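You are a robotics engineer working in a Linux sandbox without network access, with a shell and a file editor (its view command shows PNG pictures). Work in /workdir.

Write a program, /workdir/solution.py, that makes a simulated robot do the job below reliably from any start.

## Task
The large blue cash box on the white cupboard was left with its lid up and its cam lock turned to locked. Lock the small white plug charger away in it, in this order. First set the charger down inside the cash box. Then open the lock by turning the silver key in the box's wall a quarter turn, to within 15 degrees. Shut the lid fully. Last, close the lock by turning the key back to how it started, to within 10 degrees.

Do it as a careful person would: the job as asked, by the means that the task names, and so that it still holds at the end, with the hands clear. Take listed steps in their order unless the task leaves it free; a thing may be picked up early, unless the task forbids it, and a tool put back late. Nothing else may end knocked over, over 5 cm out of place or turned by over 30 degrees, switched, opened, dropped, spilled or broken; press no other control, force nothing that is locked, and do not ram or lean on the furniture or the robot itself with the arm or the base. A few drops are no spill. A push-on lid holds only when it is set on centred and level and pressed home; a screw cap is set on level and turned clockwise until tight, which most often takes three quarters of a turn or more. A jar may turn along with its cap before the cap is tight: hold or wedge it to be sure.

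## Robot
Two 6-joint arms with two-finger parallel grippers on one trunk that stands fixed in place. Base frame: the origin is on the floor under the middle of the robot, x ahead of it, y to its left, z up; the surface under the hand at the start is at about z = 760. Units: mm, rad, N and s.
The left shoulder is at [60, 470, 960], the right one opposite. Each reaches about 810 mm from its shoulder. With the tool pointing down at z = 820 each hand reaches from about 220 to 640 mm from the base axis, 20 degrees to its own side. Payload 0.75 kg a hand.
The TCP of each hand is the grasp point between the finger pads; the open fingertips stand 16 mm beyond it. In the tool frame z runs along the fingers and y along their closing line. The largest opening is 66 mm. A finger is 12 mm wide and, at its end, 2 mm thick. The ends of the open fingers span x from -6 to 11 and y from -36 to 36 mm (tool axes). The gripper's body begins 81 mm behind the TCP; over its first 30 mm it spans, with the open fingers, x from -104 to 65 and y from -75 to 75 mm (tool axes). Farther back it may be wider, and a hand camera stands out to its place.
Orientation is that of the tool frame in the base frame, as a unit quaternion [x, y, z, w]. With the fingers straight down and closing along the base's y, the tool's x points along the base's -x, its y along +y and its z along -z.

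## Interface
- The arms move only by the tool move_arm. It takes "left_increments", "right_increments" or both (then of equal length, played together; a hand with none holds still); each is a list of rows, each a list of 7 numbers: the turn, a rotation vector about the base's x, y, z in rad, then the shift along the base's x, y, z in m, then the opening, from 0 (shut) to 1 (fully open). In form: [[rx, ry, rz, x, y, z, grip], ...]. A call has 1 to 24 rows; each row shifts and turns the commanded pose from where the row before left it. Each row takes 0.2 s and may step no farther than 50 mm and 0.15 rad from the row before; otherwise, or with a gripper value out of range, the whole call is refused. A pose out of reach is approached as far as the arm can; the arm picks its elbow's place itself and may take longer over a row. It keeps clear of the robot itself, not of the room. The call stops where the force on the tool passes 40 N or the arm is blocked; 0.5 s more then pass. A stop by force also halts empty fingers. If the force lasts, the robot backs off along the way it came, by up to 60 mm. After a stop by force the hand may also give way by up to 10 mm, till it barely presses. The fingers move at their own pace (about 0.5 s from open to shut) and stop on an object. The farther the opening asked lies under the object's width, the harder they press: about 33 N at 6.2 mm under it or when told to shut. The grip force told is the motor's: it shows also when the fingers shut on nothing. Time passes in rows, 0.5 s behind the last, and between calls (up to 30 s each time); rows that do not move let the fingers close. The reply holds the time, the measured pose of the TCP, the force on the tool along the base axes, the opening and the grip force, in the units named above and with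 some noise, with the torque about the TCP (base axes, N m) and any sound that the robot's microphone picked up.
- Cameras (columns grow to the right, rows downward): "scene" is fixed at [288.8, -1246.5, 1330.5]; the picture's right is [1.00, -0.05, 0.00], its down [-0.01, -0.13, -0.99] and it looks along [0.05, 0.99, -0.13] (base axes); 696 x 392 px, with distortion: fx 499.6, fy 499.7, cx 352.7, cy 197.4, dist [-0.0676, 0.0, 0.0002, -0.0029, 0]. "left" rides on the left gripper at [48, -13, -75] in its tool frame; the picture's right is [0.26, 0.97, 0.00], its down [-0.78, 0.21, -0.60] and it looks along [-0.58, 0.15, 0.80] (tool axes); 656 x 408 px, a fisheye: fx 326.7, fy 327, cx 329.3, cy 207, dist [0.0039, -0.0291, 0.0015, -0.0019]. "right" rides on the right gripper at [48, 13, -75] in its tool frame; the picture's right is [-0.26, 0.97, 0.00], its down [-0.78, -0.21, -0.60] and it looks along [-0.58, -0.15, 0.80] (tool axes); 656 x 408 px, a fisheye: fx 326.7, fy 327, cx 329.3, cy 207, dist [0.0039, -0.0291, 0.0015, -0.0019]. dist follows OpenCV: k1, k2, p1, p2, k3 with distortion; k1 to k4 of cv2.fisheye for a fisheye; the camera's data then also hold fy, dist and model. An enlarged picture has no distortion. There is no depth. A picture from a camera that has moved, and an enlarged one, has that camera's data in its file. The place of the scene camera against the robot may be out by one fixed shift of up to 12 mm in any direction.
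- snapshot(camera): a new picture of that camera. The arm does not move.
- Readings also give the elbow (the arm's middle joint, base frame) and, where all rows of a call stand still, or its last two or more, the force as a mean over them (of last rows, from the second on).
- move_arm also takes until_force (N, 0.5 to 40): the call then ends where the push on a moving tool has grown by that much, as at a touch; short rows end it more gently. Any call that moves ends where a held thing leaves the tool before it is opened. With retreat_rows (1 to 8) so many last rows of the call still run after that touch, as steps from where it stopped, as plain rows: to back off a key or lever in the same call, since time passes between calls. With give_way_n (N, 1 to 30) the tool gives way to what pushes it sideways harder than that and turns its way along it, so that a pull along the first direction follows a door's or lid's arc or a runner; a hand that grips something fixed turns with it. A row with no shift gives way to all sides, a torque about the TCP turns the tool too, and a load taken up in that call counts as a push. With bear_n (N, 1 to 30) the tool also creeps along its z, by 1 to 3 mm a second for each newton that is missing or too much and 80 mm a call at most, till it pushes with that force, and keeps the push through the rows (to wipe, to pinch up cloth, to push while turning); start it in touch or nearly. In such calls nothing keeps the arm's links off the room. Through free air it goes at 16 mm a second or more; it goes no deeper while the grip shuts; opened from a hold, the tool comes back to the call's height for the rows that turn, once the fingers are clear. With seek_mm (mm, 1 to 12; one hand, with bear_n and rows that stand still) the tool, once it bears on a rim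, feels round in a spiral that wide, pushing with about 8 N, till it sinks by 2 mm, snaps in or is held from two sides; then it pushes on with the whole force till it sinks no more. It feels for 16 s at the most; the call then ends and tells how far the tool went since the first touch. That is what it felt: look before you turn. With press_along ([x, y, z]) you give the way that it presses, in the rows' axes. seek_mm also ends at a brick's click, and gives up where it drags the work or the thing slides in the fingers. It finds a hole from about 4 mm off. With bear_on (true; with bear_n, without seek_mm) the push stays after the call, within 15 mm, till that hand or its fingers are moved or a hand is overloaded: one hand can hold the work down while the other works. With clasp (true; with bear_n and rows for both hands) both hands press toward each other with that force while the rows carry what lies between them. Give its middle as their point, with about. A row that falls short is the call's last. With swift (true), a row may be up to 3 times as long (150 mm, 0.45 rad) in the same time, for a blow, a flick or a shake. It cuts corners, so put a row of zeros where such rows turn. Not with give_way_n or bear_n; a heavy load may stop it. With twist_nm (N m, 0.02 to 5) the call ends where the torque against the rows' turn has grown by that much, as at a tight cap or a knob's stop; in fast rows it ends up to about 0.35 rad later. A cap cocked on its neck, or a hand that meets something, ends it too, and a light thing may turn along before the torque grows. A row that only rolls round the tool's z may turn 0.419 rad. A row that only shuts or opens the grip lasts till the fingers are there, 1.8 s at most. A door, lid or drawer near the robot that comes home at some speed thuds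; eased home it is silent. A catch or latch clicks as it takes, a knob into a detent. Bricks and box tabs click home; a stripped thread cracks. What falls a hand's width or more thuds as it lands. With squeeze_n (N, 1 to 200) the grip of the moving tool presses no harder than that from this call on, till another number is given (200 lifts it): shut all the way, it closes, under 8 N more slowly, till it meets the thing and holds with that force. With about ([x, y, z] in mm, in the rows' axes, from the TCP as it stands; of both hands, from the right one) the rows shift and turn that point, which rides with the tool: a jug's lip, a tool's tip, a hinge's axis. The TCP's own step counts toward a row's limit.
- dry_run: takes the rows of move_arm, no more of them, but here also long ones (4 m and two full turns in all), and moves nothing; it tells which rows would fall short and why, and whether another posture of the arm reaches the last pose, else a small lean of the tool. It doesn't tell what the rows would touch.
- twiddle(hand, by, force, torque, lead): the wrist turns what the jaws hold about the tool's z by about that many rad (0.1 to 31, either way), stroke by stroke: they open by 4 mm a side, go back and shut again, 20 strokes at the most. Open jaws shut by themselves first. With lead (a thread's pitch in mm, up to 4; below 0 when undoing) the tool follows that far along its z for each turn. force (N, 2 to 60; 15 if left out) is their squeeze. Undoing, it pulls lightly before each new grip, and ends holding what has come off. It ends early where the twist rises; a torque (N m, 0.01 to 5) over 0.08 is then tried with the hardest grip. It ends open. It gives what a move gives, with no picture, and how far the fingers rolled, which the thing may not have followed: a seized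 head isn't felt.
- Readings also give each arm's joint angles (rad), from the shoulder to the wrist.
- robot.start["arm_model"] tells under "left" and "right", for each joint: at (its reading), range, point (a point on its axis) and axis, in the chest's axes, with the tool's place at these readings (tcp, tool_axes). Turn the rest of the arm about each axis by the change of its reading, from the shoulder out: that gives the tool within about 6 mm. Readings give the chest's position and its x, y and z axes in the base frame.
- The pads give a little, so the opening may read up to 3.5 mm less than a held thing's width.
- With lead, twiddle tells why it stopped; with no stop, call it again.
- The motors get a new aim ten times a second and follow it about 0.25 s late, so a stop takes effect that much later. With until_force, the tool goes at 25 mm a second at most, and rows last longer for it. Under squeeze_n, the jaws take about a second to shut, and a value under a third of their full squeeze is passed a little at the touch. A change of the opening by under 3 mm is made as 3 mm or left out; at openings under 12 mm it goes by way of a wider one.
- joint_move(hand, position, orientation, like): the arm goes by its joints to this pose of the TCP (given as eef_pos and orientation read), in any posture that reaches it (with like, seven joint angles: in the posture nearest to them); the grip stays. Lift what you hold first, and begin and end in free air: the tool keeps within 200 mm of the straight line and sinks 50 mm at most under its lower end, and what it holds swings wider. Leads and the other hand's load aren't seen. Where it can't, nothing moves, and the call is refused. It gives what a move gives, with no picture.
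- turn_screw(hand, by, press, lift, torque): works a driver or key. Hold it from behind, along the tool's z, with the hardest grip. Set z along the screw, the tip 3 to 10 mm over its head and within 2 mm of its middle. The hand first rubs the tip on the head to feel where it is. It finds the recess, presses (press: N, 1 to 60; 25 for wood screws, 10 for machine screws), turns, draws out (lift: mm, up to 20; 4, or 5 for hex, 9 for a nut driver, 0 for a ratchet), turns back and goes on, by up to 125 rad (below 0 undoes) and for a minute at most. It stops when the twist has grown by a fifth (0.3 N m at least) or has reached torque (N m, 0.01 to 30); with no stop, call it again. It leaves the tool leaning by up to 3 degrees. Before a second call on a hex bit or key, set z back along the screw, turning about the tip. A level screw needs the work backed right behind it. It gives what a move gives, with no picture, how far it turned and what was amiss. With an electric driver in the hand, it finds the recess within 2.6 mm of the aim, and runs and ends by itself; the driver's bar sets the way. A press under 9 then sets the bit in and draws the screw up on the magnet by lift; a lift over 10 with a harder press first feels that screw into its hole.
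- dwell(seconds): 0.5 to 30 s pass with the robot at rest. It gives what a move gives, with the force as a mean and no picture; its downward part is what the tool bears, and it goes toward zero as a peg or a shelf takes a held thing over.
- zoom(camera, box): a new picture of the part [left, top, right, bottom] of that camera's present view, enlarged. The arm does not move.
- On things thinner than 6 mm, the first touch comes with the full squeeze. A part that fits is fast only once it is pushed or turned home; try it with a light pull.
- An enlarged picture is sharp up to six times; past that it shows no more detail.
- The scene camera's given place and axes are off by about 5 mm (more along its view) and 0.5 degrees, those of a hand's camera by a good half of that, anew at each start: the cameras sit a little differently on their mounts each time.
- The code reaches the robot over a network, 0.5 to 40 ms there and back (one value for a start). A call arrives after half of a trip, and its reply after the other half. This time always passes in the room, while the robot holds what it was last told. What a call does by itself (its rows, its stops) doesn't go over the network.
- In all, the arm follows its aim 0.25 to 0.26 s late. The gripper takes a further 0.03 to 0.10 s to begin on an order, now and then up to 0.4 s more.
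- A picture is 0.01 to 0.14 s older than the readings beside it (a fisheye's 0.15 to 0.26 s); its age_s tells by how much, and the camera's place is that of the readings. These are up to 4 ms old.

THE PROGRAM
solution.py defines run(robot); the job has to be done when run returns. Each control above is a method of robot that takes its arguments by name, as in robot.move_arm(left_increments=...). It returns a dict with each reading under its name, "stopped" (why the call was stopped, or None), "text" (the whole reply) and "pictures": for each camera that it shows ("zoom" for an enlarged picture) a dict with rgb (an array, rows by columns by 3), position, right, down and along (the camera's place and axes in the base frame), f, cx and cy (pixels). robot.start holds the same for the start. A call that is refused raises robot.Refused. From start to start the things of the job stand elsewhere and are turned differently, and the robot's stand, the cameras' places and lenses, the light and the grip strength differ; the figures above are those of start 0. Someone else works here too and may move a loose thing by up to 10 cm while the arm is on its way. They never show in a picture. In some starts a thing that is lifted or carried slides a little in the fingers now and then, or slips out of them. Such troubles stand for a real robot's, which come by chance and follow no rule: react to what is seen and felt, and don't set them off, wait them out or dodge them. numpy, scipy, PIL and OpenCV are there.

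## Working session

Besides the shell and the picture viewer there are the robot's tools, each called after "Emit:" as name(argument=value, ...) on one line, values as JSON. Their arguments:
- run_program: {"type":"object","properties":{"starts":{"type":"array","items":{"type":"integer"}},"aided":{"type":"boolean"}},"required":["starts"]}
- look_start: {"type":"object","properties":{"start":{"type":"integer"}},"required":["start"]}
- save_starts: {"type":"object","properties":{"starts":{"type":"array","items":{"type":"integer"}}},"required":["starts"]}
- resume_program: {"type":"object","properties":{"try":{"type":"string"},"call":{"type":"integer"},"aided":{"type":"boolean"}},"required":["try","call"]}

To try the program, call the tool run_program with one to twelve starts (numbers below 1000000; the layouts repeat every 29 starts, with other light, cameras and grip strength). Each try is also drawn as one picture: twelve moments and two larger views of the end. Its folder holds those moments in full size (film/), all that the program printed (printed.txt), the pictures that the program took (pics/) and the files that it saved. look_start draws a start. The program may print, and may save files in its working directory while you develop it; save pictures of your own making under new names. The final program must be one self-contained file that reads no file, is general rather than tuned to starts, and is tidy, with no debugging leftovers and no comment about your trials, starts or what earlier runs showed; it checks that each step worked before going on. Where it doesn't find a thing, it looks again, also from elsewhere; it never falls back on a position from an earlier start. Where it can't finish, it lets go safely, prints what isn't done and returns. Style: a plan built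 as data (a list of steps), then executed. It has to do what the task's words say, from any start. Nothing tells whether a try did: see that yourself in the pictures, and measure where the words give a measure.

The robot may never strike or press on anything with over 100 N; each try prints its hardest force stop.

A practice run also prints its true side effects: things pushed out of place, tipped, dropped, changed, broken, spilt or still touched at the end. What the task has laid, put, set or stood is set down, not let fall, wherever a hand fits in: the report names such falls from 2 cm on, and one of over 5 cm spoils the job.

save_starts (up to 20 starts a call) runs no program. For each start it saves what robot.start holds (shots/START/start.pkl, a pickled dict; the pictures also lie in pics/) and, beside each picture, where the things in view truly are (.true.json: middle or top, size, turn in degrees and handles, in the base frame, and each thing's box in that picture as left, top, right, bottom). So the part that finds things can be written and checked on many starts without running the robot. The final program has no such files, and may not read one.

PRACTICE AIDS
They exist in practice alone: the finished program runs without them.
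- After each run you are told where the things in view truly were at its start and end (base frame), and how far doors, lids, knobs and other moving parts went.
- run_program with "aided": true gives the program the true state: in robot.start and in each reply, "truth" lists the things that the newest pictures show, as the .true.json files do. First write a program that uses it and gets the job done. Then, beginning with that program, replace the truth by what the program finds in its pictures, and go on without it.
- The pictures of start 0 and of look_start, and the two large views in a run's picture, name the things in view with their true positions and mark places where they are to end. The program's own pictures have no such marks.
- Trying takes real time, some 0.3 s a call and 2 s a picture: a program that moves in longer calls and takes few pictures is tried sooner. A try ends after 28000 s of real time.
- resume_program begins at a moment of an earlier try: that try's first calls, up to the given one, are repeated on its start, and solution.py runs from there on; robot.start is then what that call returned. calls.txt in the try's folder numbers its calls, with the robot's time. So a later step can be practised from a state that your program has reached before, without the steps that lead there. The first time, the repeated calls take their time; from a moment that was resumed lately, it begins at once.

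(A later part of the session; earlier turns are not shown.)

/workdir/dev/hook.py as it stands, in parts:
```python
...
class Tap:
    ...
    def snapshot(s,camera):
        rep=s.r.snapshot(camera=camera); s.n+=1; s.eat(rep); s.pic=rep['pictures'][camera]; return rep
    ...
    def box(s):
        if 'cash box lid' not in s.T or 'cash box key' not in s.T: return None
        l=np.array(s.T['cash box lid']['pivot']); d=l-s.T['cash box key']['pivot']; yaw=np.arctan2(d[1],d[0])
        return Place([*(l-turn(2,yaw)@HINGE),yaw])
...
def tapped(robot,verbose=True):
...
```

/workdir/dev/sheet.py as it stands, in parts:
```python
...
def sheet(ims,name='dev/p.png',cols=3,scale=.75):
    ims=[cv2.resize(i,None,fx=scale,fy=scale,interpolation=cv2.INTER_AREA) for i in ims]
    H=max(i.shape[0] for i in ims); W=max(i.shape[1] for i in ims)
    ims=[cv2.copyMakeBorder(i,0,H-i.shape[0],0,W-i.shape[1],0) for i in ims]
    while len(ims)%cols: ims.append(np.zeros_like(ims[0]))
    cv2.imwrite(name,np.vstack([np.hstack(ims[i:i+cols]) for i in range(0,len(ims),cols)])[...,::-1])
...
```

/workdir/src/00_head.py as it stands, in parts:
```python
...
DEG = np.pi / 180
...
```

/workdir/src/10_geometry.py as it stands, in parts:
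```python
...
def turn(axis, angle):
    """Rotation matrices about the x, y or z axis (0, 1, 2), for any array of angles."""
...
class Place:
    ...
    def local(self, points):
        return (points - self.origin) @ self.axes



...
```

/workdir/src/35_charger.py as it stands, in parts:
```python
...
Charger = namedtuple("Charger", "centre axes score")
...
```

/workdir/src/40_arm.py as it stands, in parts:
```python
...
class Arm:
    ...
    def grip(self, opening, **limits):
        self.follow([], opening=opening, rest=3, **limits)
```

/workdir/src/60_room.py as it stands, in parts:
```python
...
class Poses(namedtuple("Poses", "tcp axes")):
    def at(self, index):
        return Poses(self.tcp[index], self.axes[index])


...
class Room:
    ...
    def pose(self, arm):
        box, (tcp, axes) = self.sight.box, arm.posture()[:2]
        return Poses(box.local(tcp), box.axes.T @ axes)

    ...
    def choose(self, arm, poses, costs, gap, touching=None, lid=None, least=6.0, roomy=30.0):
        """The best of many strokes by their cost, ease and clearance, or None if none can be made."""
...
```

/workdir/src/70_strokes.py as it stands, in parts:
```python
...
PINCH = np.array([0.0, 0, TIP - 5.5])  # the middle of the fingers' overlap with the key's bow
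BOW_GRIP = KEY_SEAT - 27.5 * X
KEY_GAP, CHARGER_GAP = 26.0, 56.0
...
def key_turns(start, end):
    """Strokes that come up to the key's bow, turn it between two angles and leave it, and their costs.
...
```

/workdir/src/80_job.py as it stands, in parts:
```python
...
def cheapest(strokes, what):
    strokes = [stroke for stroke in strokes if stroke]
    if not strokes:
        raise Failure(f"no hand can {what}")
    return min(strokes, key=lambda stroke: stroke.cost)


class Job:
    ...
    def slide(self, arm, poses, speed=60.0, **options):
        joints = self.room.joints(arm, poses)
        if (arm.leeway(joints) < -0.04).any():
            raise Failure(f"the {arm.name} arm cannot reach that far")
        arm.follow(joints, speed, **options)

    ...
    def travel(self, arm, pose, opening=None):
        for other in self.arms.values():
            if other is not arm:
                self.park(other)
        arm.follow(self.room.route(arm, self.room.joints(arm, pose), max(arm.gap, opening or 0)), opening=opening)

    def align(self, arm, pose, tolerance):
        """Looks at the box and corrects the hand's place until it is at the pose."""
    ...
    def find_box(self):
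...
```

```bash
cd /workdir && cat src/60_room.py src/70_strokes.py src/80_job.py dev/hook.py dev/x1.py dev/build.sh
```

```text
# ---------------------------------------------------------------- keeping clear

BOX_HOLLOW = ([-87, -122, -1000], [87, 122, 1000])
LOCK = ([-123, -13, 37], [-70, 13, 68])  # all that the key and its cam can fill
KEEPER = ([-184, -12, -22], [-158, 12, 0])  # under the shut lid, from the hinge
SIDE_LIMIT = 640.0  # the arms stay this near the robot's middle, as the room beyond is not looked at

# Tool poses in the box's frame to be passed in turn; with a leading axis, many to choose from.
class Poses(namedtuple("Poses", "tcp axes")):
    def at(self, index):
        return Poses(self.tcp[index], self.axes[index])


Stroke = namedtuple("Stroke", "cost index arm poses")


class Room:
    """Knows what stands in the way, chooses among strokes and finds routes."""

    def __init__(self, sight):
        self.sight = sight
        self.charger = None  # where it was last seen lying
        self.random = np.random.default_rng(0)

    def joints(self, arm, poses):
        box = self.sight.box
        return arm.solve(box.world(poses.tcp), box.axes @ poses.axes)

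    def pose(self, arm):
        box, (tcp, axes) = self.sight.box, arm.posture()[:2]
        return Poses(box.local(tcp), box.axes.T @ axes)

    def clearance(self, arm, joints, gap, touching=None, lid=None):
        """The least distance of the arm from all things, for rows of joints.

        touching names the things that the fingers are meant to come near, and by how much.
        """
        centres, radii = arm.spheres(joints, gap)
        points = self.sight.box.local(centres)
        on_lid = (points - HINGE) @ turn(1, self.sight.lid if lid is None else lid)
        distances = {
            "top": points[..., 2],
            "box": np.maximum(block_distance(points, BOX_BODY), -block_distance(points, BOX_HOLLOW)),
            "lock": block_distance(points, LOCK),
            "lid": block_distance(on_lid, LID_PLATE),
            "keeper": block_distance(on_lid, KEEPER),
            "side": SIDE_LIMIT - np.abs(centres[..., 1])}
        if self.charger is not None:
            distances["charger"] = block_distance((points - self.charger.centre) @ self.charger.axes, CHARGER_BULK)
        for name, allowance in (touching or {}).items():
            if name in distances:
                distances[name][:, :2 * len(FINGER) + len(arm.load)] += allowance
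        from_shoulder = np.linalg.norm(centres[:, :-16] - arm.shoulder, axis=-1).min(1) - 130
        return np.minimum((np.min(list(distances.values()), 0) - radii).min(1), from_shoulder)

    def choose(self, arm, poses, costs, gap, touching=None, lid=None, least=6.0, roomy=30.0):
        """The best of many strokes by their cost, ease and clearance, or None if none can be made."""
        joints = self.joints(arm, poses)
        leeway = arm.leeway(joints).min(1)
        smooth = (np.abs(np.diff(joints, axis=1)) < 0.7).all((1, 2))
        costs = (costs + 2 * np.exp(-leeway / 0.12).sum(1)
                 + 0.03 * np.abs(joints[:, 0] - arm.joints).sum(1))
        order = np.flatnonzero(smooth & (leeway > 0.04).all(1))
        order, chosen = order[np.argsort(costs[order])], None
        for first in range(0, len(order), 100):
            some = order[first:first + 100]
            if chosen and costs[some[0]] > chosen.cost:
                break
            lids = None if lid is None else np.tile(lid, len(some))
            room = self.clearance(arm, joints[some].reshape(-1, 6), gap, touching, lids).reshape(len(some), -1).min(1)
            totals = np.where(room > least, costs[some] + 2 * np.maximum(1 - room / roomy, 0) ** 2, np.inf)
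            if totals.min() < (chosen.cost if chosen else np.inf):
                i = some[totals.argmin()]
                chosen = Stroke(totals.min(), i, arm, poses.at(i))
        return chosen

    def route(self, arm, goal, gap):
        """Rows of joints that lead clear of everything to the goal, by the shortest way found."""
        here = arm.joints
        ends = self.clearance(arm, [here, goal], gap)

        def free(way):
            joints = np.vstack([np.linspace(a, b, 4 + int(np.abs(b - a).max() / 0.05))
                                for a, b in zip(way, way[1:])])
            tcp = arm.posture(joints).tcp
            needed = np.min(ends - 2 + 0.25 * np.linalg.norm(tcp[:, None] - tcp[[0, -1]], axis=2), 1)
            return (self.clearance(arm, joints, gap) > np.minimum(needed, 35)).all()

        if free([here, goal]):
            return [goal]
        for count, spread in ((1, 0.15), (2, 0.2), (2, 0.4)):
            shares = np.sort(self.random.random((400, count, 1)), axis=1)
            stray = self.random.normal([0, -1, -0.5, 0, 0, 0], [1, 1, 1, 2, 1, 2], (400, count, 6))
            vias = here + shares * (goal - here) + spread * stray
            vias = vias[(arm.leeway(vias) > 0.05).all((1, 2))]
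            vias = vias[(self.clearance(arm, vias.reshape(-1, 6), gap).reshape(-1, count) > 35).all(1)]
            for way in sorted((np.vstack([here, via, goal]) for via in vias), key=length)[:100]:
                if free(way):
                    return way[1:]
        raise Failure(f"no clear way was found for the {arm.name} arm")


def length(way):
    return np.linalg.norm(np.diff(way, axis=0) * [1, 1, 1, 0.4, 0.4, 0.2], axis=1).sum()


# ---------------------------------------------------------------- the strokes to choose from

HOLD = np.array([3.0, 0, 10])  # where the charger's middle is held, in the tool's frame
PINCH = np.array([0.0, 0, TIP - 5.5])  # the middle of the fingers' overlap with the key's bow
BOW_GRIP = KEY_SEAT - 27.5 * X
KEY_GAP, CHARGER_GAP = 26.0, 56.0
FINGER_SLOPE = 29 * DEG  # of a finger's back against its pad
LID_OVERLAP = 17.0


def placed(axes, point, at):
    """Tool poses with these axes that put a point of the tool's frame at a place."""
    return Poses(at - (axes @ np.asarray(point, float)[..., None])[..., 0], axes)


def approached(poses, way, distances):
    """Strokes that come to single poses from distances along a way."""
    tcp = poses.tcp[:, None] + np.array(distances)[:, None] * np.broadcast_to(way, poses.tcp.shape)[:, None]
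    return Poses(tcp, np.repeat(poses.axes[:, None], len(distances), 1))


def viewpoints(arm, target, distance, dips, random):
    """Poses from which the hand's camera sees a target from above, a little over its fingertips."""
    count = 6000
    sight = heading(random.uniform(-np.pi, np.pi, count), random.uniform(*dips, count))
    camera = tool_axes(sight, random.normal(size=(count, 3))) @ turn(0, -17 * DEG)
    return placed(camera @ arm.camera.axes.T, arm.camera.position, target - distance * sight)


def share_seen(arm, poses, points):
    """The share of points that the hand's camera would see from each pose."""
    eyes = poses.tcp + poses.axes @ arm.camera.position
    return arm.lens.shows(arm.lens.pixels((points - eyes[:, None]) @ poses.axes @ arm.camera.axes)).mean(1)


def grasps(centre, axes):
    """Strokes that straddle the lying charger across its narrower side, and their costs."""
    across = axes[:, 1 if abs(axes[2, 1]) < 0.5 else 2]
    lean, tilt, flip = grid(np.arange(-64, 65, 4) * DEG, np.arange(-20, 21, 5) * DEG, [1, -1])
    tool = tool_axes(-Z, flip[:, None] * across) @ turn(1, lean)
    tool = Rotation.from_rotvec(tilt[:, None] * np.cross(across, Z)).as_matrix() @ tool
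    at = centre + np.maximum(30 * np.abs(np.sin(tilt)) - 6, 0)[:, None] * Z
    return approached(placed(tool, HOLD, at), -tool[..., 2], [75, 50, 25, 0]), (lean / 0.7) ** 2 + (tilt / 0.25) ** 2


def settings(held, centres, yaws, rise):
    """Strokes that lower the charger to centres; held is the tool's orientation over it at yaw zero."""
    return approached(placed(turn(2, yaws) @ held, HOLD, centres), Z, np.linspace(rise, 0, 6))


def key_turns(start, end):
    """Strokes that come up to the key's bow, turn it between two angles and leave it, and their costs.

    The tool points down a little, so that the gripper clears the cupboard when the bow lies level.
    """
    swing, dip, flip = grid(np.arange(-40, 41, 4) * DEG, np.arange(10, 41, 2) * DEG, [1, -1])
    normals = turn(0, np.linspace(start, end, 7)) @ Y
    along = heading(swing, dip)
    tool = tool_axes(along[:, None], flip[:, None, None] * normals)
    tcp = placed(tool, PINCH, BOW_GRIP).tcp
    order, back = [0, 0, *range(7), 6, 6], np.array([50, 25, *[0] * 7, 25, 50])
    skew = np.abs(np.arcsin(along @ normals.T)).max(1)
    return Poses(tcp[:, order] - back[:, None] * along[:, None], tool[:, order]), (skew / 0.3) ** 2 + (swing / 0.5) ** 2


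LID_GRIPS = [([-186, y, -1], 0) for y in (-105, -80, -55, 55, 80, 105)] + [
    ([x, side * 126.4, -1], -side * np.pi / 2) for x in (-160, -135) for side in (1, -1)]


def lid_closings(lid, random):
    """Strokes that fork the lid's edge, lower it along its arc and slip out from under it.

    Also gives their costs, the lid's angle at each pose and the opening of the fingers.
    """
    count, share = 6000, np.linspace(0, 1, 10)
    grip = random.integers(len(LID_GRIPS), size=count)
    edge, inward = (np.array(column)[grip, None] for column in zip(*LID_GRIPS))
    swing, dip, flip = random.uniform(-0.8, 0.8, (2, count, 1)), random.uniform([[[-0.8]], [[0.3]]], 0.6, (2, count, 1)), random.choice([1, -1], (count, 1, 1))
    swings, dips = (ends[0] + share * (ends[1] - ends[0]) for ends in (swing, dip))
    gap = 50.0
    tool = tool_axes(heading(inward + swings, dips), flip * Z)
    under = (LID_OVERLAP + 8 * np.abs(np.sin(swings))) / np.cos(swings)
    depth = LID_OVERLAP - np.minimum(gap * np.sin(dips) * np.cos(swings), 0)
    tip = edge + depth[..., None] * heading(inward, 0) - (under * np.maximum(np.tan(dips), 0))[..., None] * Z
    tip[:, 0, 2] -= 12
    lower = [3.4, 0, TIP] - flip * gap / 2 * Y
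    tcp = placed(tool, lower, tip).tcp
    angles = lid + share * (4 * DEG - lid)
    tcp, tool = HINGE + (turn(1, angles) @ tcp[..., None])[..., 0], turn(1, angles) @ tool
    out = -heading(inward + swings[:, -1:], dips[:, -1:] - FINGER_SLOPE)
    entry = tcp[:, :1] - np.array([60, 30])[:, None] * tool[:, :1, :, 2]
    leave = tcp[:, -1:] + np.array([25, 50])[:, None] * out
    order = [0, 0, *range(len(share)), -1, -1]
    costs = (swing ** 2).sum(0)[:, 0] * 1.5 + 2 * dip[0, :, 0] ** 2 + 4 * (dip[1, :, 0] - 0.45) ** 2
    return Poses(np.concatenate([entry, tcp, leave], 1), tool[:, order]), costs, np.r_[lid, lid, angles, 0, 0], gap


# ---------------------------------------------------------------- the job

LOOKOUTS = [("left", [480, -20]), ("right", [480, -140]), ("right", [560, 0]), ("left", [430, 100]),
            ("right", [580, -220])]
SPOTS = np.column_stack(grid(np.arange(330, 720, 5.0), np.arange(-330, 450, 5.0)))  # that a hand can reach
BOX_MARKS = np.vstack([corners(BOX_BODY), np.mean(corners(BOX_BODY)[BLOCK_EDGES], 1)])
BOX_FLOOR = 3.0
CHARGER_SPHERES = np.array([[x, y, 0, r] for x, side, r in ((-11, 6, 13), (11, 6, 13), (33, 9.5, 7))
                            for y in (-side, side)])
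SURE = 0.55


def around(centre, reach):
    spots = np.column_stack(grid(*[np.arange(-reach, reach + 1, 5.0)] * 2))
    return centre[:2] + spots[np.linalg.norm(spots, axis=1) <= reach]


def cheapest(strokes, what):
    strokes = [stroke for stroke in strokes if stroke]
    if not strokes:
        raise Failure(f"no hand can {what}")
    return min(strokes, key=lambda stroke: stroke.cost)


class Job:
    def __init__(self, robot):
        self.arms = {name: Arm(robot, name) for name in ("left", "right")}
        self.sight = Sight(robot, list(self.arms.values()))
        self.room = Room(self.sight)
        self.random = np.random.default_rng(0)

    # moving and looking

    def slide(self, arm, poses, speed=60.0, **options):
        joints = self.room.joints(arm, poses)
        if (arm.leeway(joints) < -0.04).any():
            raise Failure(f"the {arm.name} arm cannot reach that far")
        arm.follow(joints, speed, **options)

    def park(self, arm):
        if np.abs(arm.read - arm.home).max() > 0.1:
            arm.follow(self.room.route(arm, arm.home + arm.errors, OPEN), opening=OPEN)

    def travel(self, arm, pose, opening=None):
        for other in self.arms.values():
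            if other is not arm:
                self.park(other)
        arm.follow(self.room.route(arm, self.room.joints(arm, pose), max(arm.gap, opening or 0)), opening=opening)

    def align(self, arm, pose, tolerance):
        """Looks at the box and corrects the hand's place until it is at the pose."""
        for _ in range(6):
            view = self.sight.look(arm)
            miss = np.linalg.norm(self.room.pose(arm).tcp - pose.tcp)
            if miss < tolerance and view.matched:
                return
            self.slide(arm, pose)
        if miss > 2 * tolerance or not view.matched:
            raise Failure(f"the {arm.name} hand could not be lined up with the box")

    def face(self, arm, target, distance, wanted, dips=(45 * DEG, 85 * DEG), least=50.0):
        """Brings a hand's camera to where it sees most of the wanted points and of the box."""
        poses = viewpoints(arm, target, distance, dips, self.random)
        costs = 4 * (1 - share_seen(arm, poses, wanted)) + 3 * (1 - share_seen(arm, poses, BOX_MARKS))
        stroke = self.room.choose(arm, poses.at(np.s_[:, None]), costs, OPEN, least=least, roomy=least)
        self.travel(arm, cheapest([stroke], "be brought to look there").poses.at(0), OPEN)

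    # the box

    def find_box(self):
        for place in self.sight.blue_places():
            arm = self.arms["left" if place[1] > 0 else "right"]
            self.sight.values[:2] = place[:2]
            tcp, axes = arm.posture(arm.home)[:2]
            arm.follow(arm.solve(tcp + 60 * Z, axes))
            self.face(arm, 70 * Z, 420, BOX_MARKS, least=120)
            if self.sight.search(arm).matched:
                return
        raise Failure("the cash box was not found")

    # the charger

    def on_top(self, spots):
        """Spots of the base frame as points on the cupboard in the box's frame."""
        return self.sight.box.local(np.column_stack([spots, np.full(len(spots), self.sight.box.origin[2])]))

    def find_charger(self):
        self.room.charger = None
        for name, spot in LOOKOUTS:
            arm, target = self.arms[name], self.on_top([spot])[0]
            self.face(arm, target, 300, np.pad(around(target, 130)[::40], [(0, 0), (0, 1)]))
            view = self.sight.look(arm)
            spots = self.on_top(SPOTS)
            spots = spots[(block_distance(spots, BOX_BODY) > 10) & (np.linalg.norm(spots - target, axis=1) < 200)]
            found = match_charger(view, spots[:, :2], 0, RESTS[:1])
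            if view.matched and found and found.score > SURE:
                self.room.charger = found
                return
        raise Failure("the charger was not found")

    # the key and the lid

    def turn_key(self, start, end, squeeze=15):
        poses, costs = key_turns(start, end)
        _, _, arm, poses = cheapest([self.room.choose(arm, poses, costs, KEY_GAP, {"lock": 100, "box": 10}, least=7, roomy=14)
                                     for arm in self.arms.values()], "turn the key")
        self.travel(arm, poses.at(0), KEY_GAP)
        self.align(arm, poses.at(0), 4)
        self.slide(arm, poses.at(1))
        self.align(arm, poses.at(1), 2)
        self.slide(arm, poses.at(2), 30)
        arm.grip(0, squeeze_n=squeeze)
        self.slide(arm, poses.at(np.s_[3:-2]), 120)
        arm.grip(KEY_GAP)
        self.slide(arm, poses.at(np.s_[-2:]))
        self.sight.doubt(Sight.BOX, [3, 3, 0, 0.02])
        self.sight.doubt(Sight.LID, 0.01)
        return self.sight.look(arm)

    def shut_lid(self):
        poses, costs, angles, gap = lid_closings(self.sight.lid, self.random)
        _, _, arm, poses = cheapest([self.room.choose(arm, poses, costs, gap, {"lid": 100, "box": 100}, angles, least=10, roomy=25)
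                                     for arm in self.arms.values()], "shut the lid")
        self.travel(arm, poses.at(0), gap)
        self.align(arm, poses.at(0), 4)
        self.slide(arm, poses.at(np.s_[1:3]))
        self.slide(arm, poses.at(np.s_[3:-4]))
        self.sight.values[Sight.LID] = angles[-5]
        self.sight.doubt(Sight.LID, 0.05)
        self.sight.look(arm)
        self.slide(arm, poses.at(np.s_[-4:-2]), 40)
        self.slide(arm, poses.at(np.s_[-2:]), 25)
        self.sight.values[Sight.LID] = 0
        self.sight.doubt(Sight.LID, 0.03)
        self.sight.doubt(Sight.BOX, [5, 5, 0, 0.03])
        return self.sight.look(arm)


# ================================================================ development harness
import pickle, time, traceback
class Tap:
    def __init__(s,robot):
        s.r=robot; s.start=robot.start; s.Refused=robot.Refused; s.T={}; s.log=[]; s.n=0; s.last=robot.start; s.eat(robot.start)
    def eat(s,rep):
        for t in rep.get('truth') or []: s.T[t['name']]=t
    def move_arm(s,**k):
        rep=s.r.move_arm(**k); s.n+=1; s.last=rep; s.eat(rep)
        if rep['stopped']: print('  STOP call',s.n,rep['stopped'])
        if 'ound' in rep['text'] or 'icro' in rep['text']: print('  call',s.n,[l for l in rep['text'].split('\n') if 'ound' in l or 'icro' in l])
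        return rep
    def snapshot(s,camera):
        rep=s.r.snapshot(camera=camera); s.n+=1; s.eat(rep); s.pic=rep['pictures'][camera]; return rep
    def __getattr__(s,k): return getattr(s.r,k)
    def box(s):
        if 'cash box lid' not in s.T or 'cash box key' not in s.T: return None
        l=np.array(s.T['cash box lid']['pivot']); d=l-s.T['cash box key']['pivot']; yaw=np.arctan2(d[1],d[0])
        return Place([*(l-turn(2,yaw)@HINGE),yaw])
    def state(s):
        b=s.box()
        if b is None: return ''
        return f"[true box {b.origin[:2].round()} {b.yaw/DEG:.1f} lid {s.T['cash box lid']['now']} key {s.T['cash box key']['now']}]"
def tapped(robot,verbose=True):
    np.set_printoptions(linewidth=200,suppress=True,precision=1)
    tap=Tap(robot); old=Sight.match
    def match(self,arm,view,guesses):
        before=self.box.local(arm.posture().tcp); v=old(self,arm,view,guesses); after=self.box.local(arm.posture().tcp); tb=tap.box()
        tap.log.append(dict(n=tap.n,tag=getattr(tap,'tag',''),hand=arm.name,pic=tap.pic,eye=tuple(v.eye),clear=np.packbits(v.clear),matched=v.matched,T=dict(tap.T),tb=None if tb is None else tb.values,values=self.values.copy(),cov=self.covariance.copy(),read=arm.read,gap=arm.gap,camera=tuple(arm.camera)))
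        if verbose: print(f"  look {tap.n} {arm.name[0]} {'ok' if v.matched else 'NO'} tcp {after} jump {np.linalg.norm(after-before):.1f} lid {self.lid/DEG:.1f}",tap.state())
        return v
    Sight.match=match
    return tap
def save(tap): pickle.dump(tap.log,open('log.pkl','wb'))
def run(robot):
    tap=tapped(robot); job=Job(tap); tap.snapshot('scene')
    try:
        tap.tag='box'; job.find_box()
        tap.tag='survey'
        for name, spot in LOOKOUTS[:3]:
            arm, target = job.arms[name], job.on_top([spot])[0]
            job.face(arm, target, 300, np.pad(around(target, 130)[::40], [(0, 0), (0, 1)])); job.sight.look(arm)
        c=tap.T['plug charger']; tb=tap.box(); ax=turn(2,c['yaw']*DEG-tb.yaw); job.room.charger=Charger(tb.local(np.array(c['centre'])),ax,1)
        og=Arm.grip
        def grip(self,o,**k):
            og(self,o,**k); tap.snapshot(self.name); print('  grip',o,self.gap,tap.last[self.name+'_finger_force'],job.room.pose(self).tcp,tap.state())
        Arm.grip=grip
        tap.tag='key1'; job.turn_key(0,88*DEG)
        tap.tag='lid'; job.shut_lid()
        tap.tag='key2'; job.turn_key(88*DEG,0)
        for a in job.arms.values(): job.park(a)
    except Failure as e: print('FAIL',e)
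    save(tap)
#!/bin/bash
cd /workdir; cat src/*.py > solution.py
if [ -n "$1" ]; then cat dev/hook.py dev/$1.py >> solution.py; fi
python3 -c "import ast;ast.parse(open('solution.py').read())"; wc -l solution.py
```

```bash
cd /workdir && dev/build.sh x1
```

```text
1057 solution.py
```

Emit:
run_program(starts=[0], aided=true)

```text
start 0: the program ran to its end; ended at 72 s after 44 calls; force stops 0; side effects: none; picture: runs/012_start0/film.png
truly, at the start (base frame, mm): plug charger middle [504.0, 48.0, 907.0], turned -38.0 degrees; cash box key middle [411.0, 225.0, 948.0], turned to 0.0 degrees (shut 0.0, open 90.0); cash box lid middle [595.0, 231.0, 1060.0], turned to 85.0 degrees (shut 0.0, open 105.0); cash box middle [509.0, 228.0, 930.0], turned -88.0 degrees
truly, at the end (base frame, mm): plug charger middle [504.0, 48.0, 907.0], turned -38.0 degrees; cash box key middle [412.0, 224.0, 945.0], turned to 84.9 degrees (shut 0.0, open 90.0); cash box lid middle [509.0, 229.0, 969.0], turned to -0.0 degrees (shut 0.0, open 105.0); cash box middle [509.0, 229.0, 930.0], turned -89.0 degrees
truly, parts that move: cash box key turns from 0 (shut) to 90 (open) degrees: 0 at the start, 0 to 84.9 on the way, 84.9 at the end; cash box lid turns from 0 (shut) to 105 (open) degrees: 85 at the start, -0 to 85 on the way, -0 at the end
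  look 5 l ok tcp [-172.1   22.6  325.4] jump 35.6 lid 84.3 [true box [510. 228.] 1.9 lid 85.0 key 0.0]
  look 7 l ok tcp [-159.8 -263.   155.9] jump 3.2 lid 84.4 [true box [510. 228.] 1.9 lid 85.0 key 0.0]
  look 11 r ok tcp [-123.  -447.1  166.4] jump 10.8 lid 84.6 [true box [510. 228.] 1.9 lid 85.0 key 0.0]
  look 13 r ok tcp [ -71.7 -314.1  155.9] jump 3.6 lid 84.8 [true box [510. 228.] 1.9 lid 85.0 key 0.0]
  look 17 l ok tcp [-178.7   -4.3   66.1] jump 5.1 lid 84.5 [true box [510. 228.] 1.9 lid 85.0 key 0.0]
  look 19 l ok tcp [-174.4   -3.7   71. ] jump 0.9 lid 84.5 [true box [510. 228.] 1.9 lid 85.0 key 0.0]
  look 21 l ok tcp [-151.    -1.8   65.1] jump 0.1 lid 84.6 [true box [510. 228.] 1.9 lid 85.0 key 0.0]
  grip 0 2.5 16.8 [-126.9   -1.4   52.7] [true box [510. 228.] 1.6 lid 84.9 key 0.1]
  grip 26.0 26.0 0.0 [-126.8   -1.4   55.7] [true box [511. 228.] 0.9 lid -0.0 key 84.9]
  look 29 l NO tcp [-174.8   -2.8   71.8] jump 0.0 lid 84.6 [true box [511. 228.] 0.9 lid -0.0 key 84.9]
  look 33 l NO tcp [ 73.9 176.7 253. ] jump 0.0 lid 84.6 [true box [511. 228.] 0.9 lid -0.0 key 84.9]
  look 35 l NO tcp [ 74.7 176.2 258.6] jump 0.0 lid 84.6 [true box [511. 228.] 0.9 lid -0.0 key 84.9]
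  look 37 l NO tcp [ 71.8 176.5 261.5] jump 0.0 lid 84.6 [true box [511. 228.] 0.9 lid -0.0 key 84.9]
  look 39 l NO tcp [ 73.4 176.7 262.2] jump 0.0 lid 84.6 [true box [511. 228.] 0.9 lid -0.0 key 84.9]
  look 41 l NO tcp [ 74.1 176.8 261.7] jump 0.0 lid 84.6 [true box [511. 228.] 0.9 lid -0.0 key 84.9]
  look 43 l NO tcp [ 71.9 176.7 261.1] jump 0.0 lid 84.6 [true box [511. 228.] 0.9 lid -0.0 key 84.9]
FAIL the left hand could not be lined up with the box
```

View /workdir/runs/012_start0/film.png

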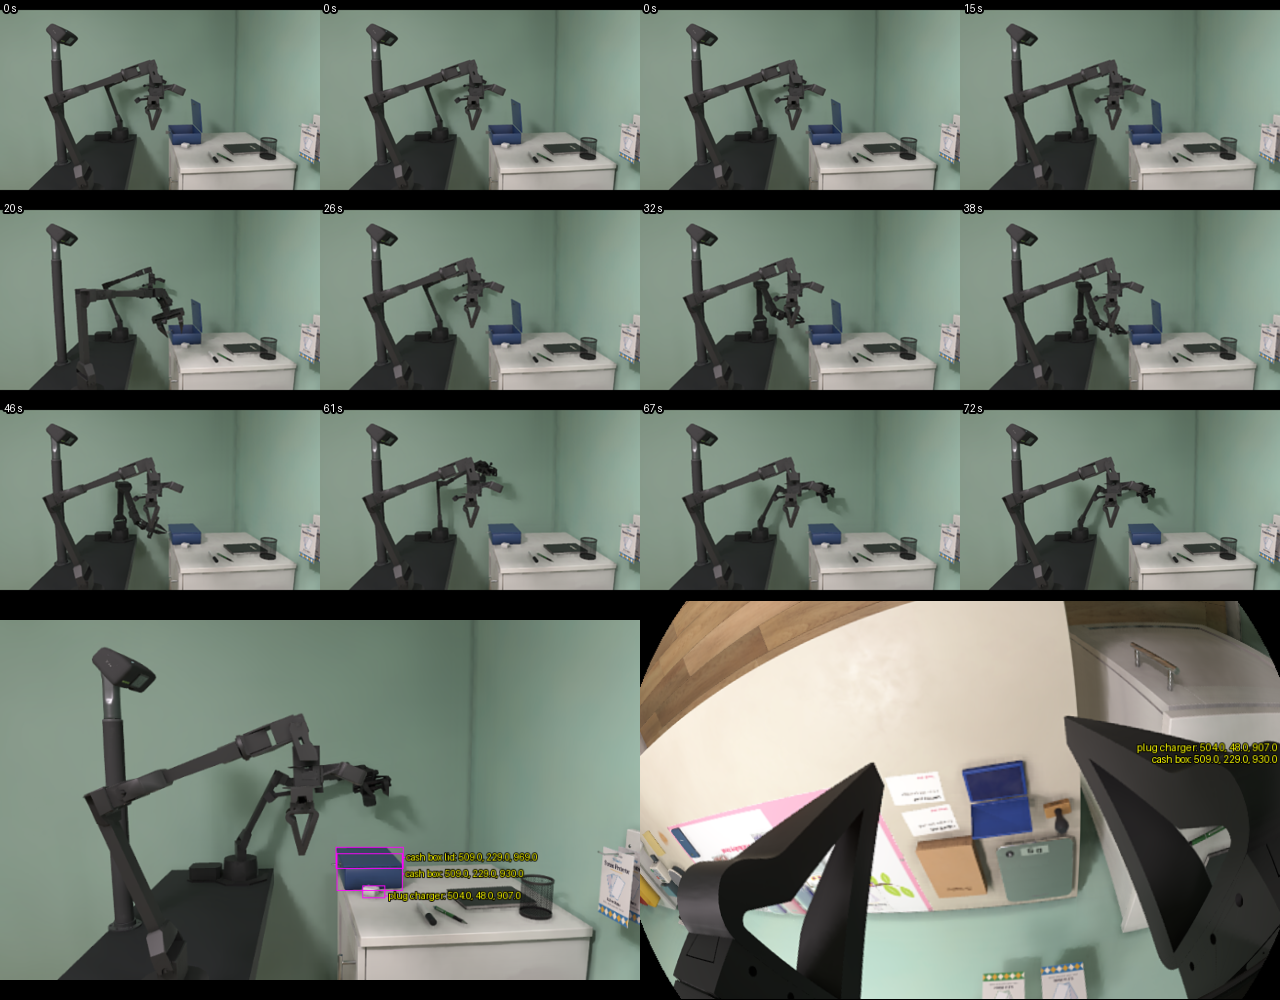

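```bash
cd /workdir && cat runs/012_start0/calls.txt | cut -c1-300 | sed -n 15,32p; ls runs/012_start0/pics; cat dev/sheet.py; cat dev/common.py
```

```text
15 31.8 s move_arm
16 33.9 s move_arm
17 33.9 s snapshot
18 35.0 s move_arm
19 35.0 s snapshot
20 36.6 s move_arm
21 36.6 s snapshot
22 38.4 s move_arm
23 41.0 s move_arm
24 41.0 s snapshot
25 46.3 s move_arm
26 47.6 s move_arm
27 47.6 s snapshot
28 49.5 s move_arm
29 49.5 s snapshot
30 55.8 s move_arm
31 61.1 s move_arm
32 63.9 s move_arm
000_left.json
000_left.png
000_right.json
000_right.png
000_scene.json
000_scene.png
001_scene.json
001_scene.png
002_scene.json
002_scene.png
005_left.json
005_left.png
008_left.json
008_left.png
014_right.json
014_right.png
016_right.json
016_right.png
022_left.json
022_left.png
024_left.json
024_left.png
026_left.json
026_left.png
030_left.json
030_left.png
034_left.json
034_left.png
036_left.json
036_left.png
042_left.json
042_left.png
044_left.json
044_left.png
047_left.json
047_left.png
049_left.json
049_left.png
051_left.json
051_left.png
053_left.json
053_left.png
import sys,pickle,numpy as np,cv2
def sheet(ims,name='dev/p.png',cols=3,scale=.75):
    ims=[cv2.resize(i,None,fx=scale,fy=scale,interpolation=cv2.INTER_AREA) for i in ims]
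    H=max(i.shape[0] for i in ims); W=max(i.shape[1] for i in ims)
    ims=[cv2.copyMakeBorder(i,0,H-i.shape[0],0,W-i.shape[1],0) for i in ims]
    while len(ims)%cols: ims.append(np.zeros_like(ims[0]))
    cv2.imwrite(name,np.vstack([np.hstack(ims[i:i+cols]) for i in range(0,len(ims),cols)])[...,::-1])
if __name__=='__main__':
    D=pickle.load(open(sys.argv[1],'rb'))
    sheet([d['pic']['rgb'] for d in D['data']],cols=4,scale=.55)
import pickle,glob,time,json,sys,os
for f in sorted(glob.glob('/workdir/src/*.py')): exec(compile(open(f).read(),f,'exec'))
sys.path.insert(0,'/workdir/dev')
from sheet import sheet
def draw_box(view,eye,lid,im=None):
    im=np.uint8(255*(view.rgb/255)**.7).copy() if im is None else im
    t=np.linspace(0,1,30)[:,None]
    for b in box_blocks(lid):
        for i,j in BLOCK_EDGES:
            p=view.project(b[i]+t*(b[j]-b[i]),eye); cv2.polylines(im,[np.int32(np.clip(p,-2000,2000)*16)],False,(255,255,0),1,cv2.LINE_AA,4)
    return im
np.set_printoptions(linewidth=200,suppress=True,precision=2)
class Fake:
    def __init__(s,start): s.start=start; s.pics=dict(start['pictures'])
    def snapshot(s,camera): return dict(pictures=s.pics)
def load_start(s): return pickle.load(open(f'/workdir/shots/{s}/start.pkl','rb'))
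def true_things(s):
    T={}
    for c in('left','right','scene'):
        for t in json.load(open(f'/workdir/shots/{s}/pics/000_{c}.true.json'))['things']: T[t['name']]=t
    return T
def true_box(T):
    l=T['cash box lid']; ax=np.array(l['axis']); yaw=np.arctan2(-ax[0],ax[1])
    if 'cash box key' in T: d=np.array(l['pivot'])-T['cash box key']['pivot']; yaw=(yaw+np.arctan2(d[1],d[0]))/2
    return Place([*(np.array(l['pivot'])-turn(2,yaw)@HINGE),yaw])
```

```bash
cd /workdir && python3 -c "
import sys; sys.path.insert(0,'dev')
from sheet import *
sheet([cv2.imread(f'runs/012_start0/pics/{n}_left.png')[...,::-1] for n in ('026','030','034','036')],cols=2,scale=1)"
```

```text
(no output)
```

View /workdir/dev/p.png

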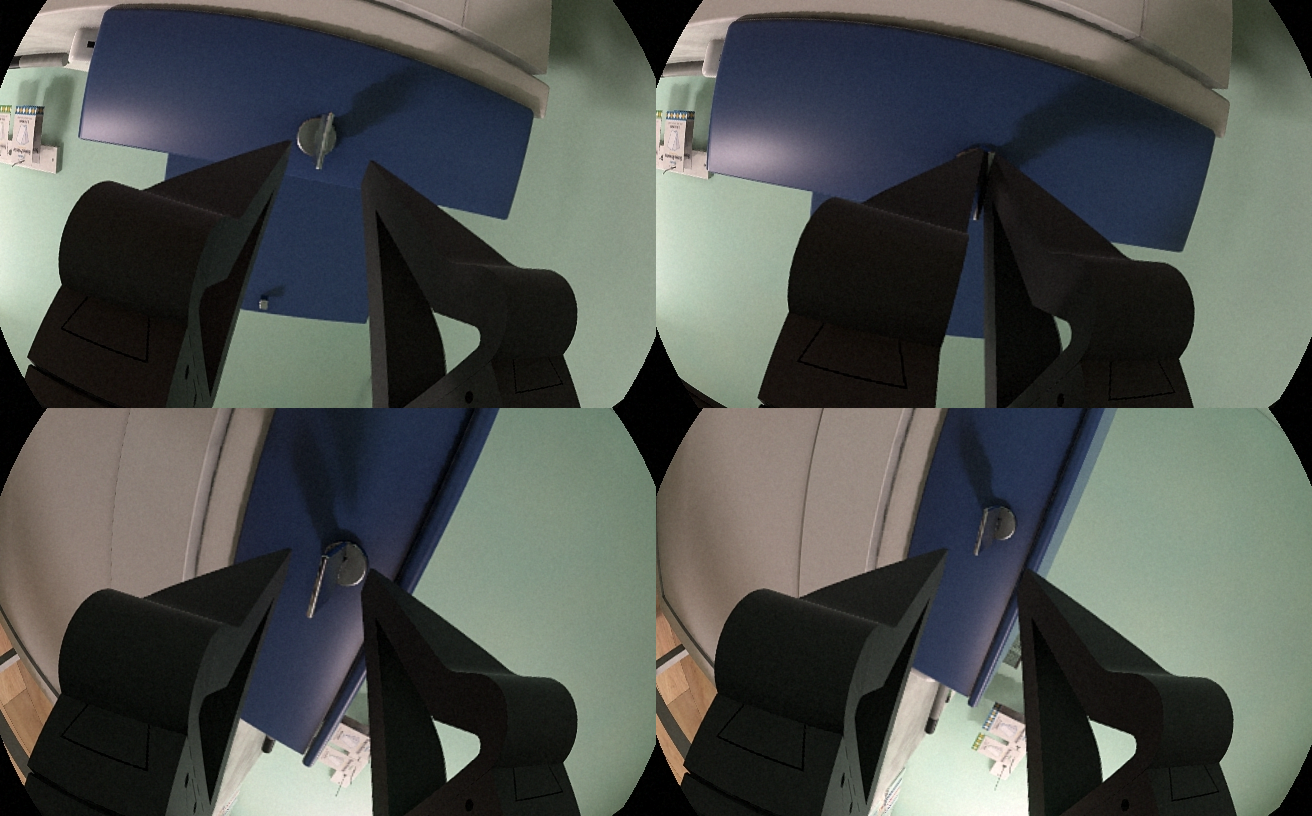

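```bash
cd /workdir && cat > dev/x2.py <<'EOF'
def run(robot):
    tap=tapped(robot,False); job=Job(tap); tap.snapshot('scene')
    def st():
        b=tap.box(); l=tap.T['cash box lid']; k=tap.T['cash box key']
        return f"keypivot {k['pivot']} lidpivot {l['pivot']} lid {l['now']} key {k['now']}"
    try:
        job.find_box()
        c=tap.T['plug charger']; tb=tap.box(); ax=turn(2,c['yaw']*DEG-tb.yaw); job.room.charger=Charger(tb.local(np.array(c['centre'])),ax,1)
        self=job
        poses, costs = key_turns(0,88*DEG)
        _, _, arm, poses = cheapest([self.room.choose(arm, poses, costs, KEY_GAP, {"lock": 100, "box": 10}, least=7, roomy=14)
                                     for arm in self.arms.values()], "turn the key")
        self.travel(arm, poses.at(0), KEY_GAP)
        self.align(arm, poses.at(0), 4)
        self.slide(arm, poses.at(1))
        self.align(arm, poses.at(1), 2)
        self.slide(arm, poses.at(2), 30)
        tap.snapshot(arm.name); print('before',st())
        arm.grip(0, squeeze_n=15)
        tap.snapshot(arm.name); print('grip',st(),arm.gap)
        for i in range(3,9):
            self.slide(arm, poses.at(i), 120)
            p=self.room.pose(arm); tap.snapshot(arm.name); print(i,p.tcp+p.axes@PINCH-BOW_GRIP,st(),arm.gap,tap.last[arm.name+'_ft_force'],tap.last[arm.name+'_ft_torque'])
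        print(tap.last['text'])
        arm.grip(KEY_GAP)
        tap.snapshot(arm.name); print('open',st(),arm.gap)
    except Failure as e: print('FAIL',e)
EOF
dev/build.sh x2
```

```text
1065 solution.py
```

Emit:
run_program(starts=[0,11,21], aided=true)

```text
start 0: the program ran to its end; ended at 29 s after 29 calls; force stops 0; side effects: none; picture: runs/013_start0/film.png
truly, at the start (base frame, mm): plug charger middle [504.0, 48.0, 907.0], turned -38.0 degrees; cash box key middle [411.0, 225.0, 948.0], turned to 0.0 degrees (shut 0.0, open 90.0); cash box lid middle [595.0, 231.0, 1060.0], turned to 85.0 degrees (shut 0.0, open 105.0); cash box middle [509.0, 228.0, 930.0], turned -88.0 degrees
truly, at the end (base frame, mm): plug charger middle [504.0, 48.0, 907.0], turned -38.0 degrees; cash box key middle [412.0, 223.0, 945.0], turned to 86.0 degrees (shut 0.0, open 90.0); cash box lid middle [509.0, 228.0, 969.0], turned to -0.0 degrees (shut 0.0, open 105.0); cash box middle [509.0, 228.0, 930.0], turned -89.0 degrees; marker pen middle [613.0, -122.0, 904.0], turned 180.0 degrees
truly, parts that move: cash box key turns from 0 (shut) to 90 (open) degrees: 0 at the start, 0 to 86 on the way, 86 at the end; cash box lid turns from 0 (shut) to 105 (open) degrees: 85 at the start, -0 to 85 on the way, -0 at the end
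before keypivot [420.0, 225.0, 945.0] lidpivot [601.0, 231.0, 967.0] lid 85.0 key 0.0
grip keypivot [420.0, 225.0, 945.0] lidpivot [601.0, 231.0, 967.0] lid 84.9 key 0.1 2.5
3 [ 0.7 -1.3  0.3] keypivot [420.0, 225.0, 945.0] lidpivot [601.0, 231.0, 967.0] lid 84.7 key 10.4 2.5 [3.9, -3.1, 4.6] [-0.36, 0.33, 0.04]
4 [-1.   2.2  0.1] keypivot [418.0, 228.0, 945.0] lidpivot [599.0, 231.0, 967.0] lid 3.4 key 20.4 3.9 [4.6, -7.2, -6.3] [-0.14, -0.22, 0.25]
5 [-0.2  1.  -0.8] keypivot [420.0, 227.0, 945.0] lidpivot [601.0, 230.0, 967.0] lid -0.0 key 33.8 5.1 [-5.7, 4.3, 5.8] [-0.14, -0.05, 0.58]
6 [ 0.4  0.8 -0.1] keypivot [420.0, 227.0, 945.0] lidpivot [601.0, 230.0, 967.0] lid -0.0 key 50.5 5.8 [-5.6, 11.4, 1.8] [-0.28, -0.05, -0.16]
7 [ 0.3  0.5 -0.5] keypivot [420.0, 227.0, 945.0] lidpivot [601.0, 229.0, 967.0] lid -0.0 key 68.2 5.8 [-6.6, 8.0, 1.3] [-0.05, -0.4, 0.42]
8 [-0.5 -0.4 -0.5] keypivot [421.0, 226.0, 945.0] lidpivot [602.0, 229.0, 967.0] lid -0.0 key 85.9 5.8 [-4.9, 5.2, 1.3] [-0.06, -0.37, 0.14]
clock: 27.9
left_eef_pos: [382.4, 214.2, 950.6]
left_orientation: [0.558, 0.611, 0.401, 0.393]
left_ft_force: [-4.9, 5.2, 1.3]
left_ft_torque: [-0.06, -0.37, 0.14]
left_finger_gap: 5.8
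left_finger_force: 16.7
left_joint angles: [1.096, 0.138, 0.0, 2.278, -1.613, 1.016, 0.81]
left_elbow: [106.0, 381.1, 1249.1]
right_eef_pos: [300.0, -469.9, 1158.5]
right_orientation: [0.002, 1.0, 0.002, -0.005]
right_ft_force: [1.2, -0.8, -0.2]
right_ft_torque: [0.01, -0.07, -0.01]
right_finger_gap: 66.0
right_finger_force: 0.0
right_joint angles: [-0.002, -0.337, 0.0, 1.583, 0.003, 1.904, 0.002]
right_elbow: [17.0, -470.0, 1262.9]
left joints allow a turn about the tool's z of: [3.84, -2.269]
chest position: [-0.0, -0.1, 960.0]
chest axes: [[1.0, 0.0, 0.0001], [0.0, 1.0, -0.0001], [-0.0001, 0.0001, 1.0]]
open keypivot [421.0, 226.0, 945.0] lidpivot [602.0, 229.0, 967.0] lid -0.0 key 86.0 25.8

start 11: the program ran to its end; ended at 32 s after 33 calls; force stops 0; side effects: none; picture: runs/013_start11/film.png
truly, at the start (base frame, mm): plug charger middle [513.0, -110.0, 907.0], turned 67.0 degrees; cash box top [533.0, 180.0, 898.0], turned -91.0 degrees; cash box key middle [426.0, 182.0, 948.0], turned to -0.0 degrees (shut 0.0, open 90.0); cash box lid middle [610.0, 178.0, 1060.0], turned to 85.0 degrees (shut 0.0, open 105.0); cash box middle [524.0, 180.0, 930.0], turned -91.0 degrees
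truly, at the end (base frame, mm): plug charger middle [513.0, -110.0, 907.0], turned 67.0 degrees; cash box key middle [426.0, 180.0, 945.0], turned to 86.3 degrees (shut 0.0, open 90.0); cash box lid middle [523.0, 180.0, 969.0], turned to -0.0 degrees (shut 0.0, open 105.0); cash box middle [524.0, 180.0, 930.0], turned -92.0 degrees; marker pen middle [613.0, -122.0, 904.0], turned 180.0 degrees; marker cap middle [613.0, -175.0, 904.0], turned -180.0 degrees; pen middle [672.0, -140.0, 900.0], turned -70.0 degrees
truly, parts that move: cash box key turns from 0 (shut) to 90 (open) degrees: -0 at the start, -0 to 86.3 on the way, 86.3 at the end; cash box lid turns from 0 (shut) to 105 (open) degrees: 85 at the start, -0 to 85 on the way, -0 at the end
before keypivot [435.0, 182.0, 945.0] lidpivot [616.0, 178.0, 967.0] lid 85.0 key -0.0
grip keypivot [435.0, 181.0, 945.0] lidpivot [616.0, 178.0, 967.0] lid 84.8 key 0.4 2.4
3 [-0.3  0.7 -0. ] keypivot [434.0, 183.0, 945.0] lidpivot [615.0, 178.0, 967.0] lid 82.4 key 13.6 2.1 [8.3, -13.1, -6.6] [-0.26, 0.36, -0.03]
4 [-0.5  2.2 -0. ] keypivot [434.0, 184.0, 945.0] lidpivot [615.0, 178.0, 967.0] lid 2.6 key 26.8 3.1 [-2.1, 2.3, -8.7] [-0.01, -0.38, 0.28]
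5 [ 0.5  0.9 -0.3] keypivot [435.0, 183.0, 945.0] lidpivot [616.0, 177.0, 967.0] lid -0.0 key 40.0 4.1 [-8.3, 9.2, 2.3] [-0.01, -0.41, 0.39]
6 [ 0.2 -0.3  0.2] keypivot [435.0, 183.0, 945.0] lidpivot [616.0, 177.0, 967.0] lid -0.0 key 54.1 5.0 [-1.4, 8.8, 1.2] [-0.22, -0.03, -0.06]
7 [-0.1 -0.1  0.3] keypivot [435.0, 183.0, 945.0] lidpivot [616.0, 177.0, 967.0] lid -0.0 key 69.5 5.5 [-0.6, 7.6, 1.8] [-0.11, -0.09, -0.07]
8 [-0.2 -0.4 -0. ] keypivot [435.0, 182.0, 945.0] lidpivot [616.0, 177.0, 967.0] lid -0.0 key 86.3 5.6 [-5.5, 5.4, 2.4] [0.03, -0.48, 0.42]
clock: 30.1
left_eef_pos: [386.9, 178.3, 941.6]
left_orientation: [0.575, 0.618, 0.369, 0.39]
left_ft_force: [-5.5, 5.4, 2.4]
left_ft_torque: [0.03, -0.48, 0.42]
left_finger_gap: 5.6
left_finger_force: 16.6
left_joint angles: [1.108, 0.202, 0.0, 2.171, -1.56, 0.951, 0.759]
left_elbow: [112.9, 364.0, 1241.9]
right_eef_pos: [300.3, -470.0, 1158.3]
right_orientation: [-0.002, 1.0, 0.001, -0.004]
right_ft_force: [-1.1, 0.6, -0.7]
right_ft_torque: [-0.04, -0.05, -0.02]
right_finger_gap: 66.0
right_finger_force: 0.0
right_joint angles: [-0.002, -0.335, 0.0, 1.583, 0.002, 1.902, -0.003]
right_elbow: [18.1, -469.9, 1263.0]
left joints allow a turn about the tool's z of: [3.665, -2.269]
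chest position: [-0.1, 0.2, 960.0]
chest axes: [[1.0, 0.0, 0.0002], [0.0, 1.0, -0.0001], [-0.0002, 0.0001, 1.0]]
open keypivot [436.0, 182.0, 945.0] lidpivot [616.0, 177.0, 967.0] lid -0.0 key 86.3 25.6

start 21: the program ran to its end; ended at 31 s after 31 calls; force stops 0; side effects: none; picture: runs/013_start21/film.png
truly, at the start (base frame, mm): plug charger middle [492.0, -69.0, 907.0], turned -20.0 degrees; cash box key middle [449.0, 204.0, 948.0], turned to 0.0 degrees (shut 0.0, open 90.0); cash box lid middle [631.0, 235.0, 1060.0], turned to 85.0 degrees (shut 0.0, open 105.0); cash box middle [546.0, 221.0, 930.0], turned -80.0 degrees
truly, at the end (base frame, mm): plug charger middle [492.0, -69.0, 907.0], turned -20.0 degrees; cash box key middle [450.0, 202.0, 945.0], turned to 85.8 degrees (shut 0.0, open 90.0); cash box lid middle [545.0, 220.0, 969.0], turned to -0.0 degrees (shut 0.0, open 105.0); cash box middle [546.0, 221.0, 930.0], turned -81.0 degrees; marker pen middle [563.0, -72.0, 904.0], turned 180.0 degrees; pen middle [622.0, -90.0, 900.0], turned -70.0 degrees; marker cap middle [563.0, -125.0, 904.0], turned -180.0 degrees; order book middle [782.0, 35.0, 901.0], turned -87.0 degrees; packing cupboard door middle [381.0, 109.0, 510.0], turned to 0.0 degrees (shut 0.0, open 108.0)
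truly, parts that move: cash box key turns from 0 (shut) to 90 (open) degrees: 0 at the start, 0 to 85.8 on the way, 85.8 at the end; cash box lid turns from 0 (shut) to 105 (open) degrees: 85 at the start, -0 to 85 on the way, -0 at the end; packing cupboard door turns from 0 (shut) to 108 (open) degrees: 0 at the start, 0 to 0 on the way, 0 at the end
before keypivot [458.0, 206.0, 945.0] lidpivot [637.0, 236.0, 967.0] lid 85.0 key 0.0
grip keypivot [458.0, 208.0, 945.0] lidpivot [636.0, 237.0, 967.0] lid 84.7 key 0.1 2.4
3 [1.3 0.5 0.1] keypivot [458.0, 208.0, 945.0] lidpivot [636.0, 237.0, 967.0] lid 84.6 key 11.0 2.4 [1.3, 4.3, 1.8] [-0.34, 0.2, -0.18]
4 [ 1.1  1.2 -0.2] keypivot [458.0, 208.0, 945.0] lidpivot [636.0, 237.0, 967.0] lid 84.5 key 26.7 3.4 [1.9, 2.9, 0.8] [-0.2, 0.06, 0.09]
5 [ 0.5  0.8 -0.1] keypivot [458.0, 208.0, 945.0] lidpivot [636.0, 237.0, 967.0] lid 84.3 key 39.4 4.4 [1.8, 4.1, 0.5] [-0.2, -0.03, -0.03]
6 [0.7 0.9 0.5] keypivot [458.0, 208.0, 945.0] lidpivot [636.0, 237.0, 967.0] lid 84.2 key 53.5 5.1 [2.1, 0.8, 1.7] [-0.29, 0.05, 0.22]
7 [ 0.2 -2.1  0.3] keypivot [458.0, 206.0, 945.0] lidpivot [637.0, 236.0, 967.0] lid -0.0 key 68.6 5.8 [-0.5, 0.7, 0.7] [0.18, -0.54, 0.49]
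8 [-0.4 -1.8  0.5] keypivot [458.0, 206.0, 945.0] lidpivot [637.0, 236.0, 967.0] lid -0.0 key 85.5 5.8 [3.6, 2.2, 2.1] [-0.19, -0.12, -0.21]
clock: 29.4
left_eef_pos: [418.6, 194.8, 947.0]
left_orientation: [0.532, 0.638, 0.43, 0.354]
left_ft_force: [3.6, 2.2, 2.1]
left_ft_torque: [-0.19, -0.12, -0.21]
left_finger_gap: 5.8
left_finger_force: 13.1
left_joint angles: [1.051, 0.284, 0.0, 2.056, -1.499, 1.07, 0.679]
left_elbow: [129.9, 347.1, 1231.0]
right_eef_pos: [300.4, -470.7, 1159.0]
right_orientation: [0.0, 1.0, 0.001, -0.003]
right_ft_force: [-0.5, -0.6, 0.7]
right_ft_torque: [-0.04, -0.08, -0.06]
right_finger_gap: 66.0
right_finger_force: 0.1
right_joint angles: [-0.003, -0.335, 0.0, 1.581, 0.002, 1.902, -0.003]
right_elbow: [18.0, -470.2, 1262.9]
left joints allow a turn about the tool's z of: [3.665, -2.269]
chest position: [0.0, 0.0, 960.0]
chest axes: [[1.0, 0.0, 0.0], [0.0, 1.0, 0.0], [0.0, 0.0, 1.0]]
open keypivot [458.0, 206.0, 945.0] lidpivot [637.0, 236.0, 967.0] lid -0.0 key 85.8 25.8
```

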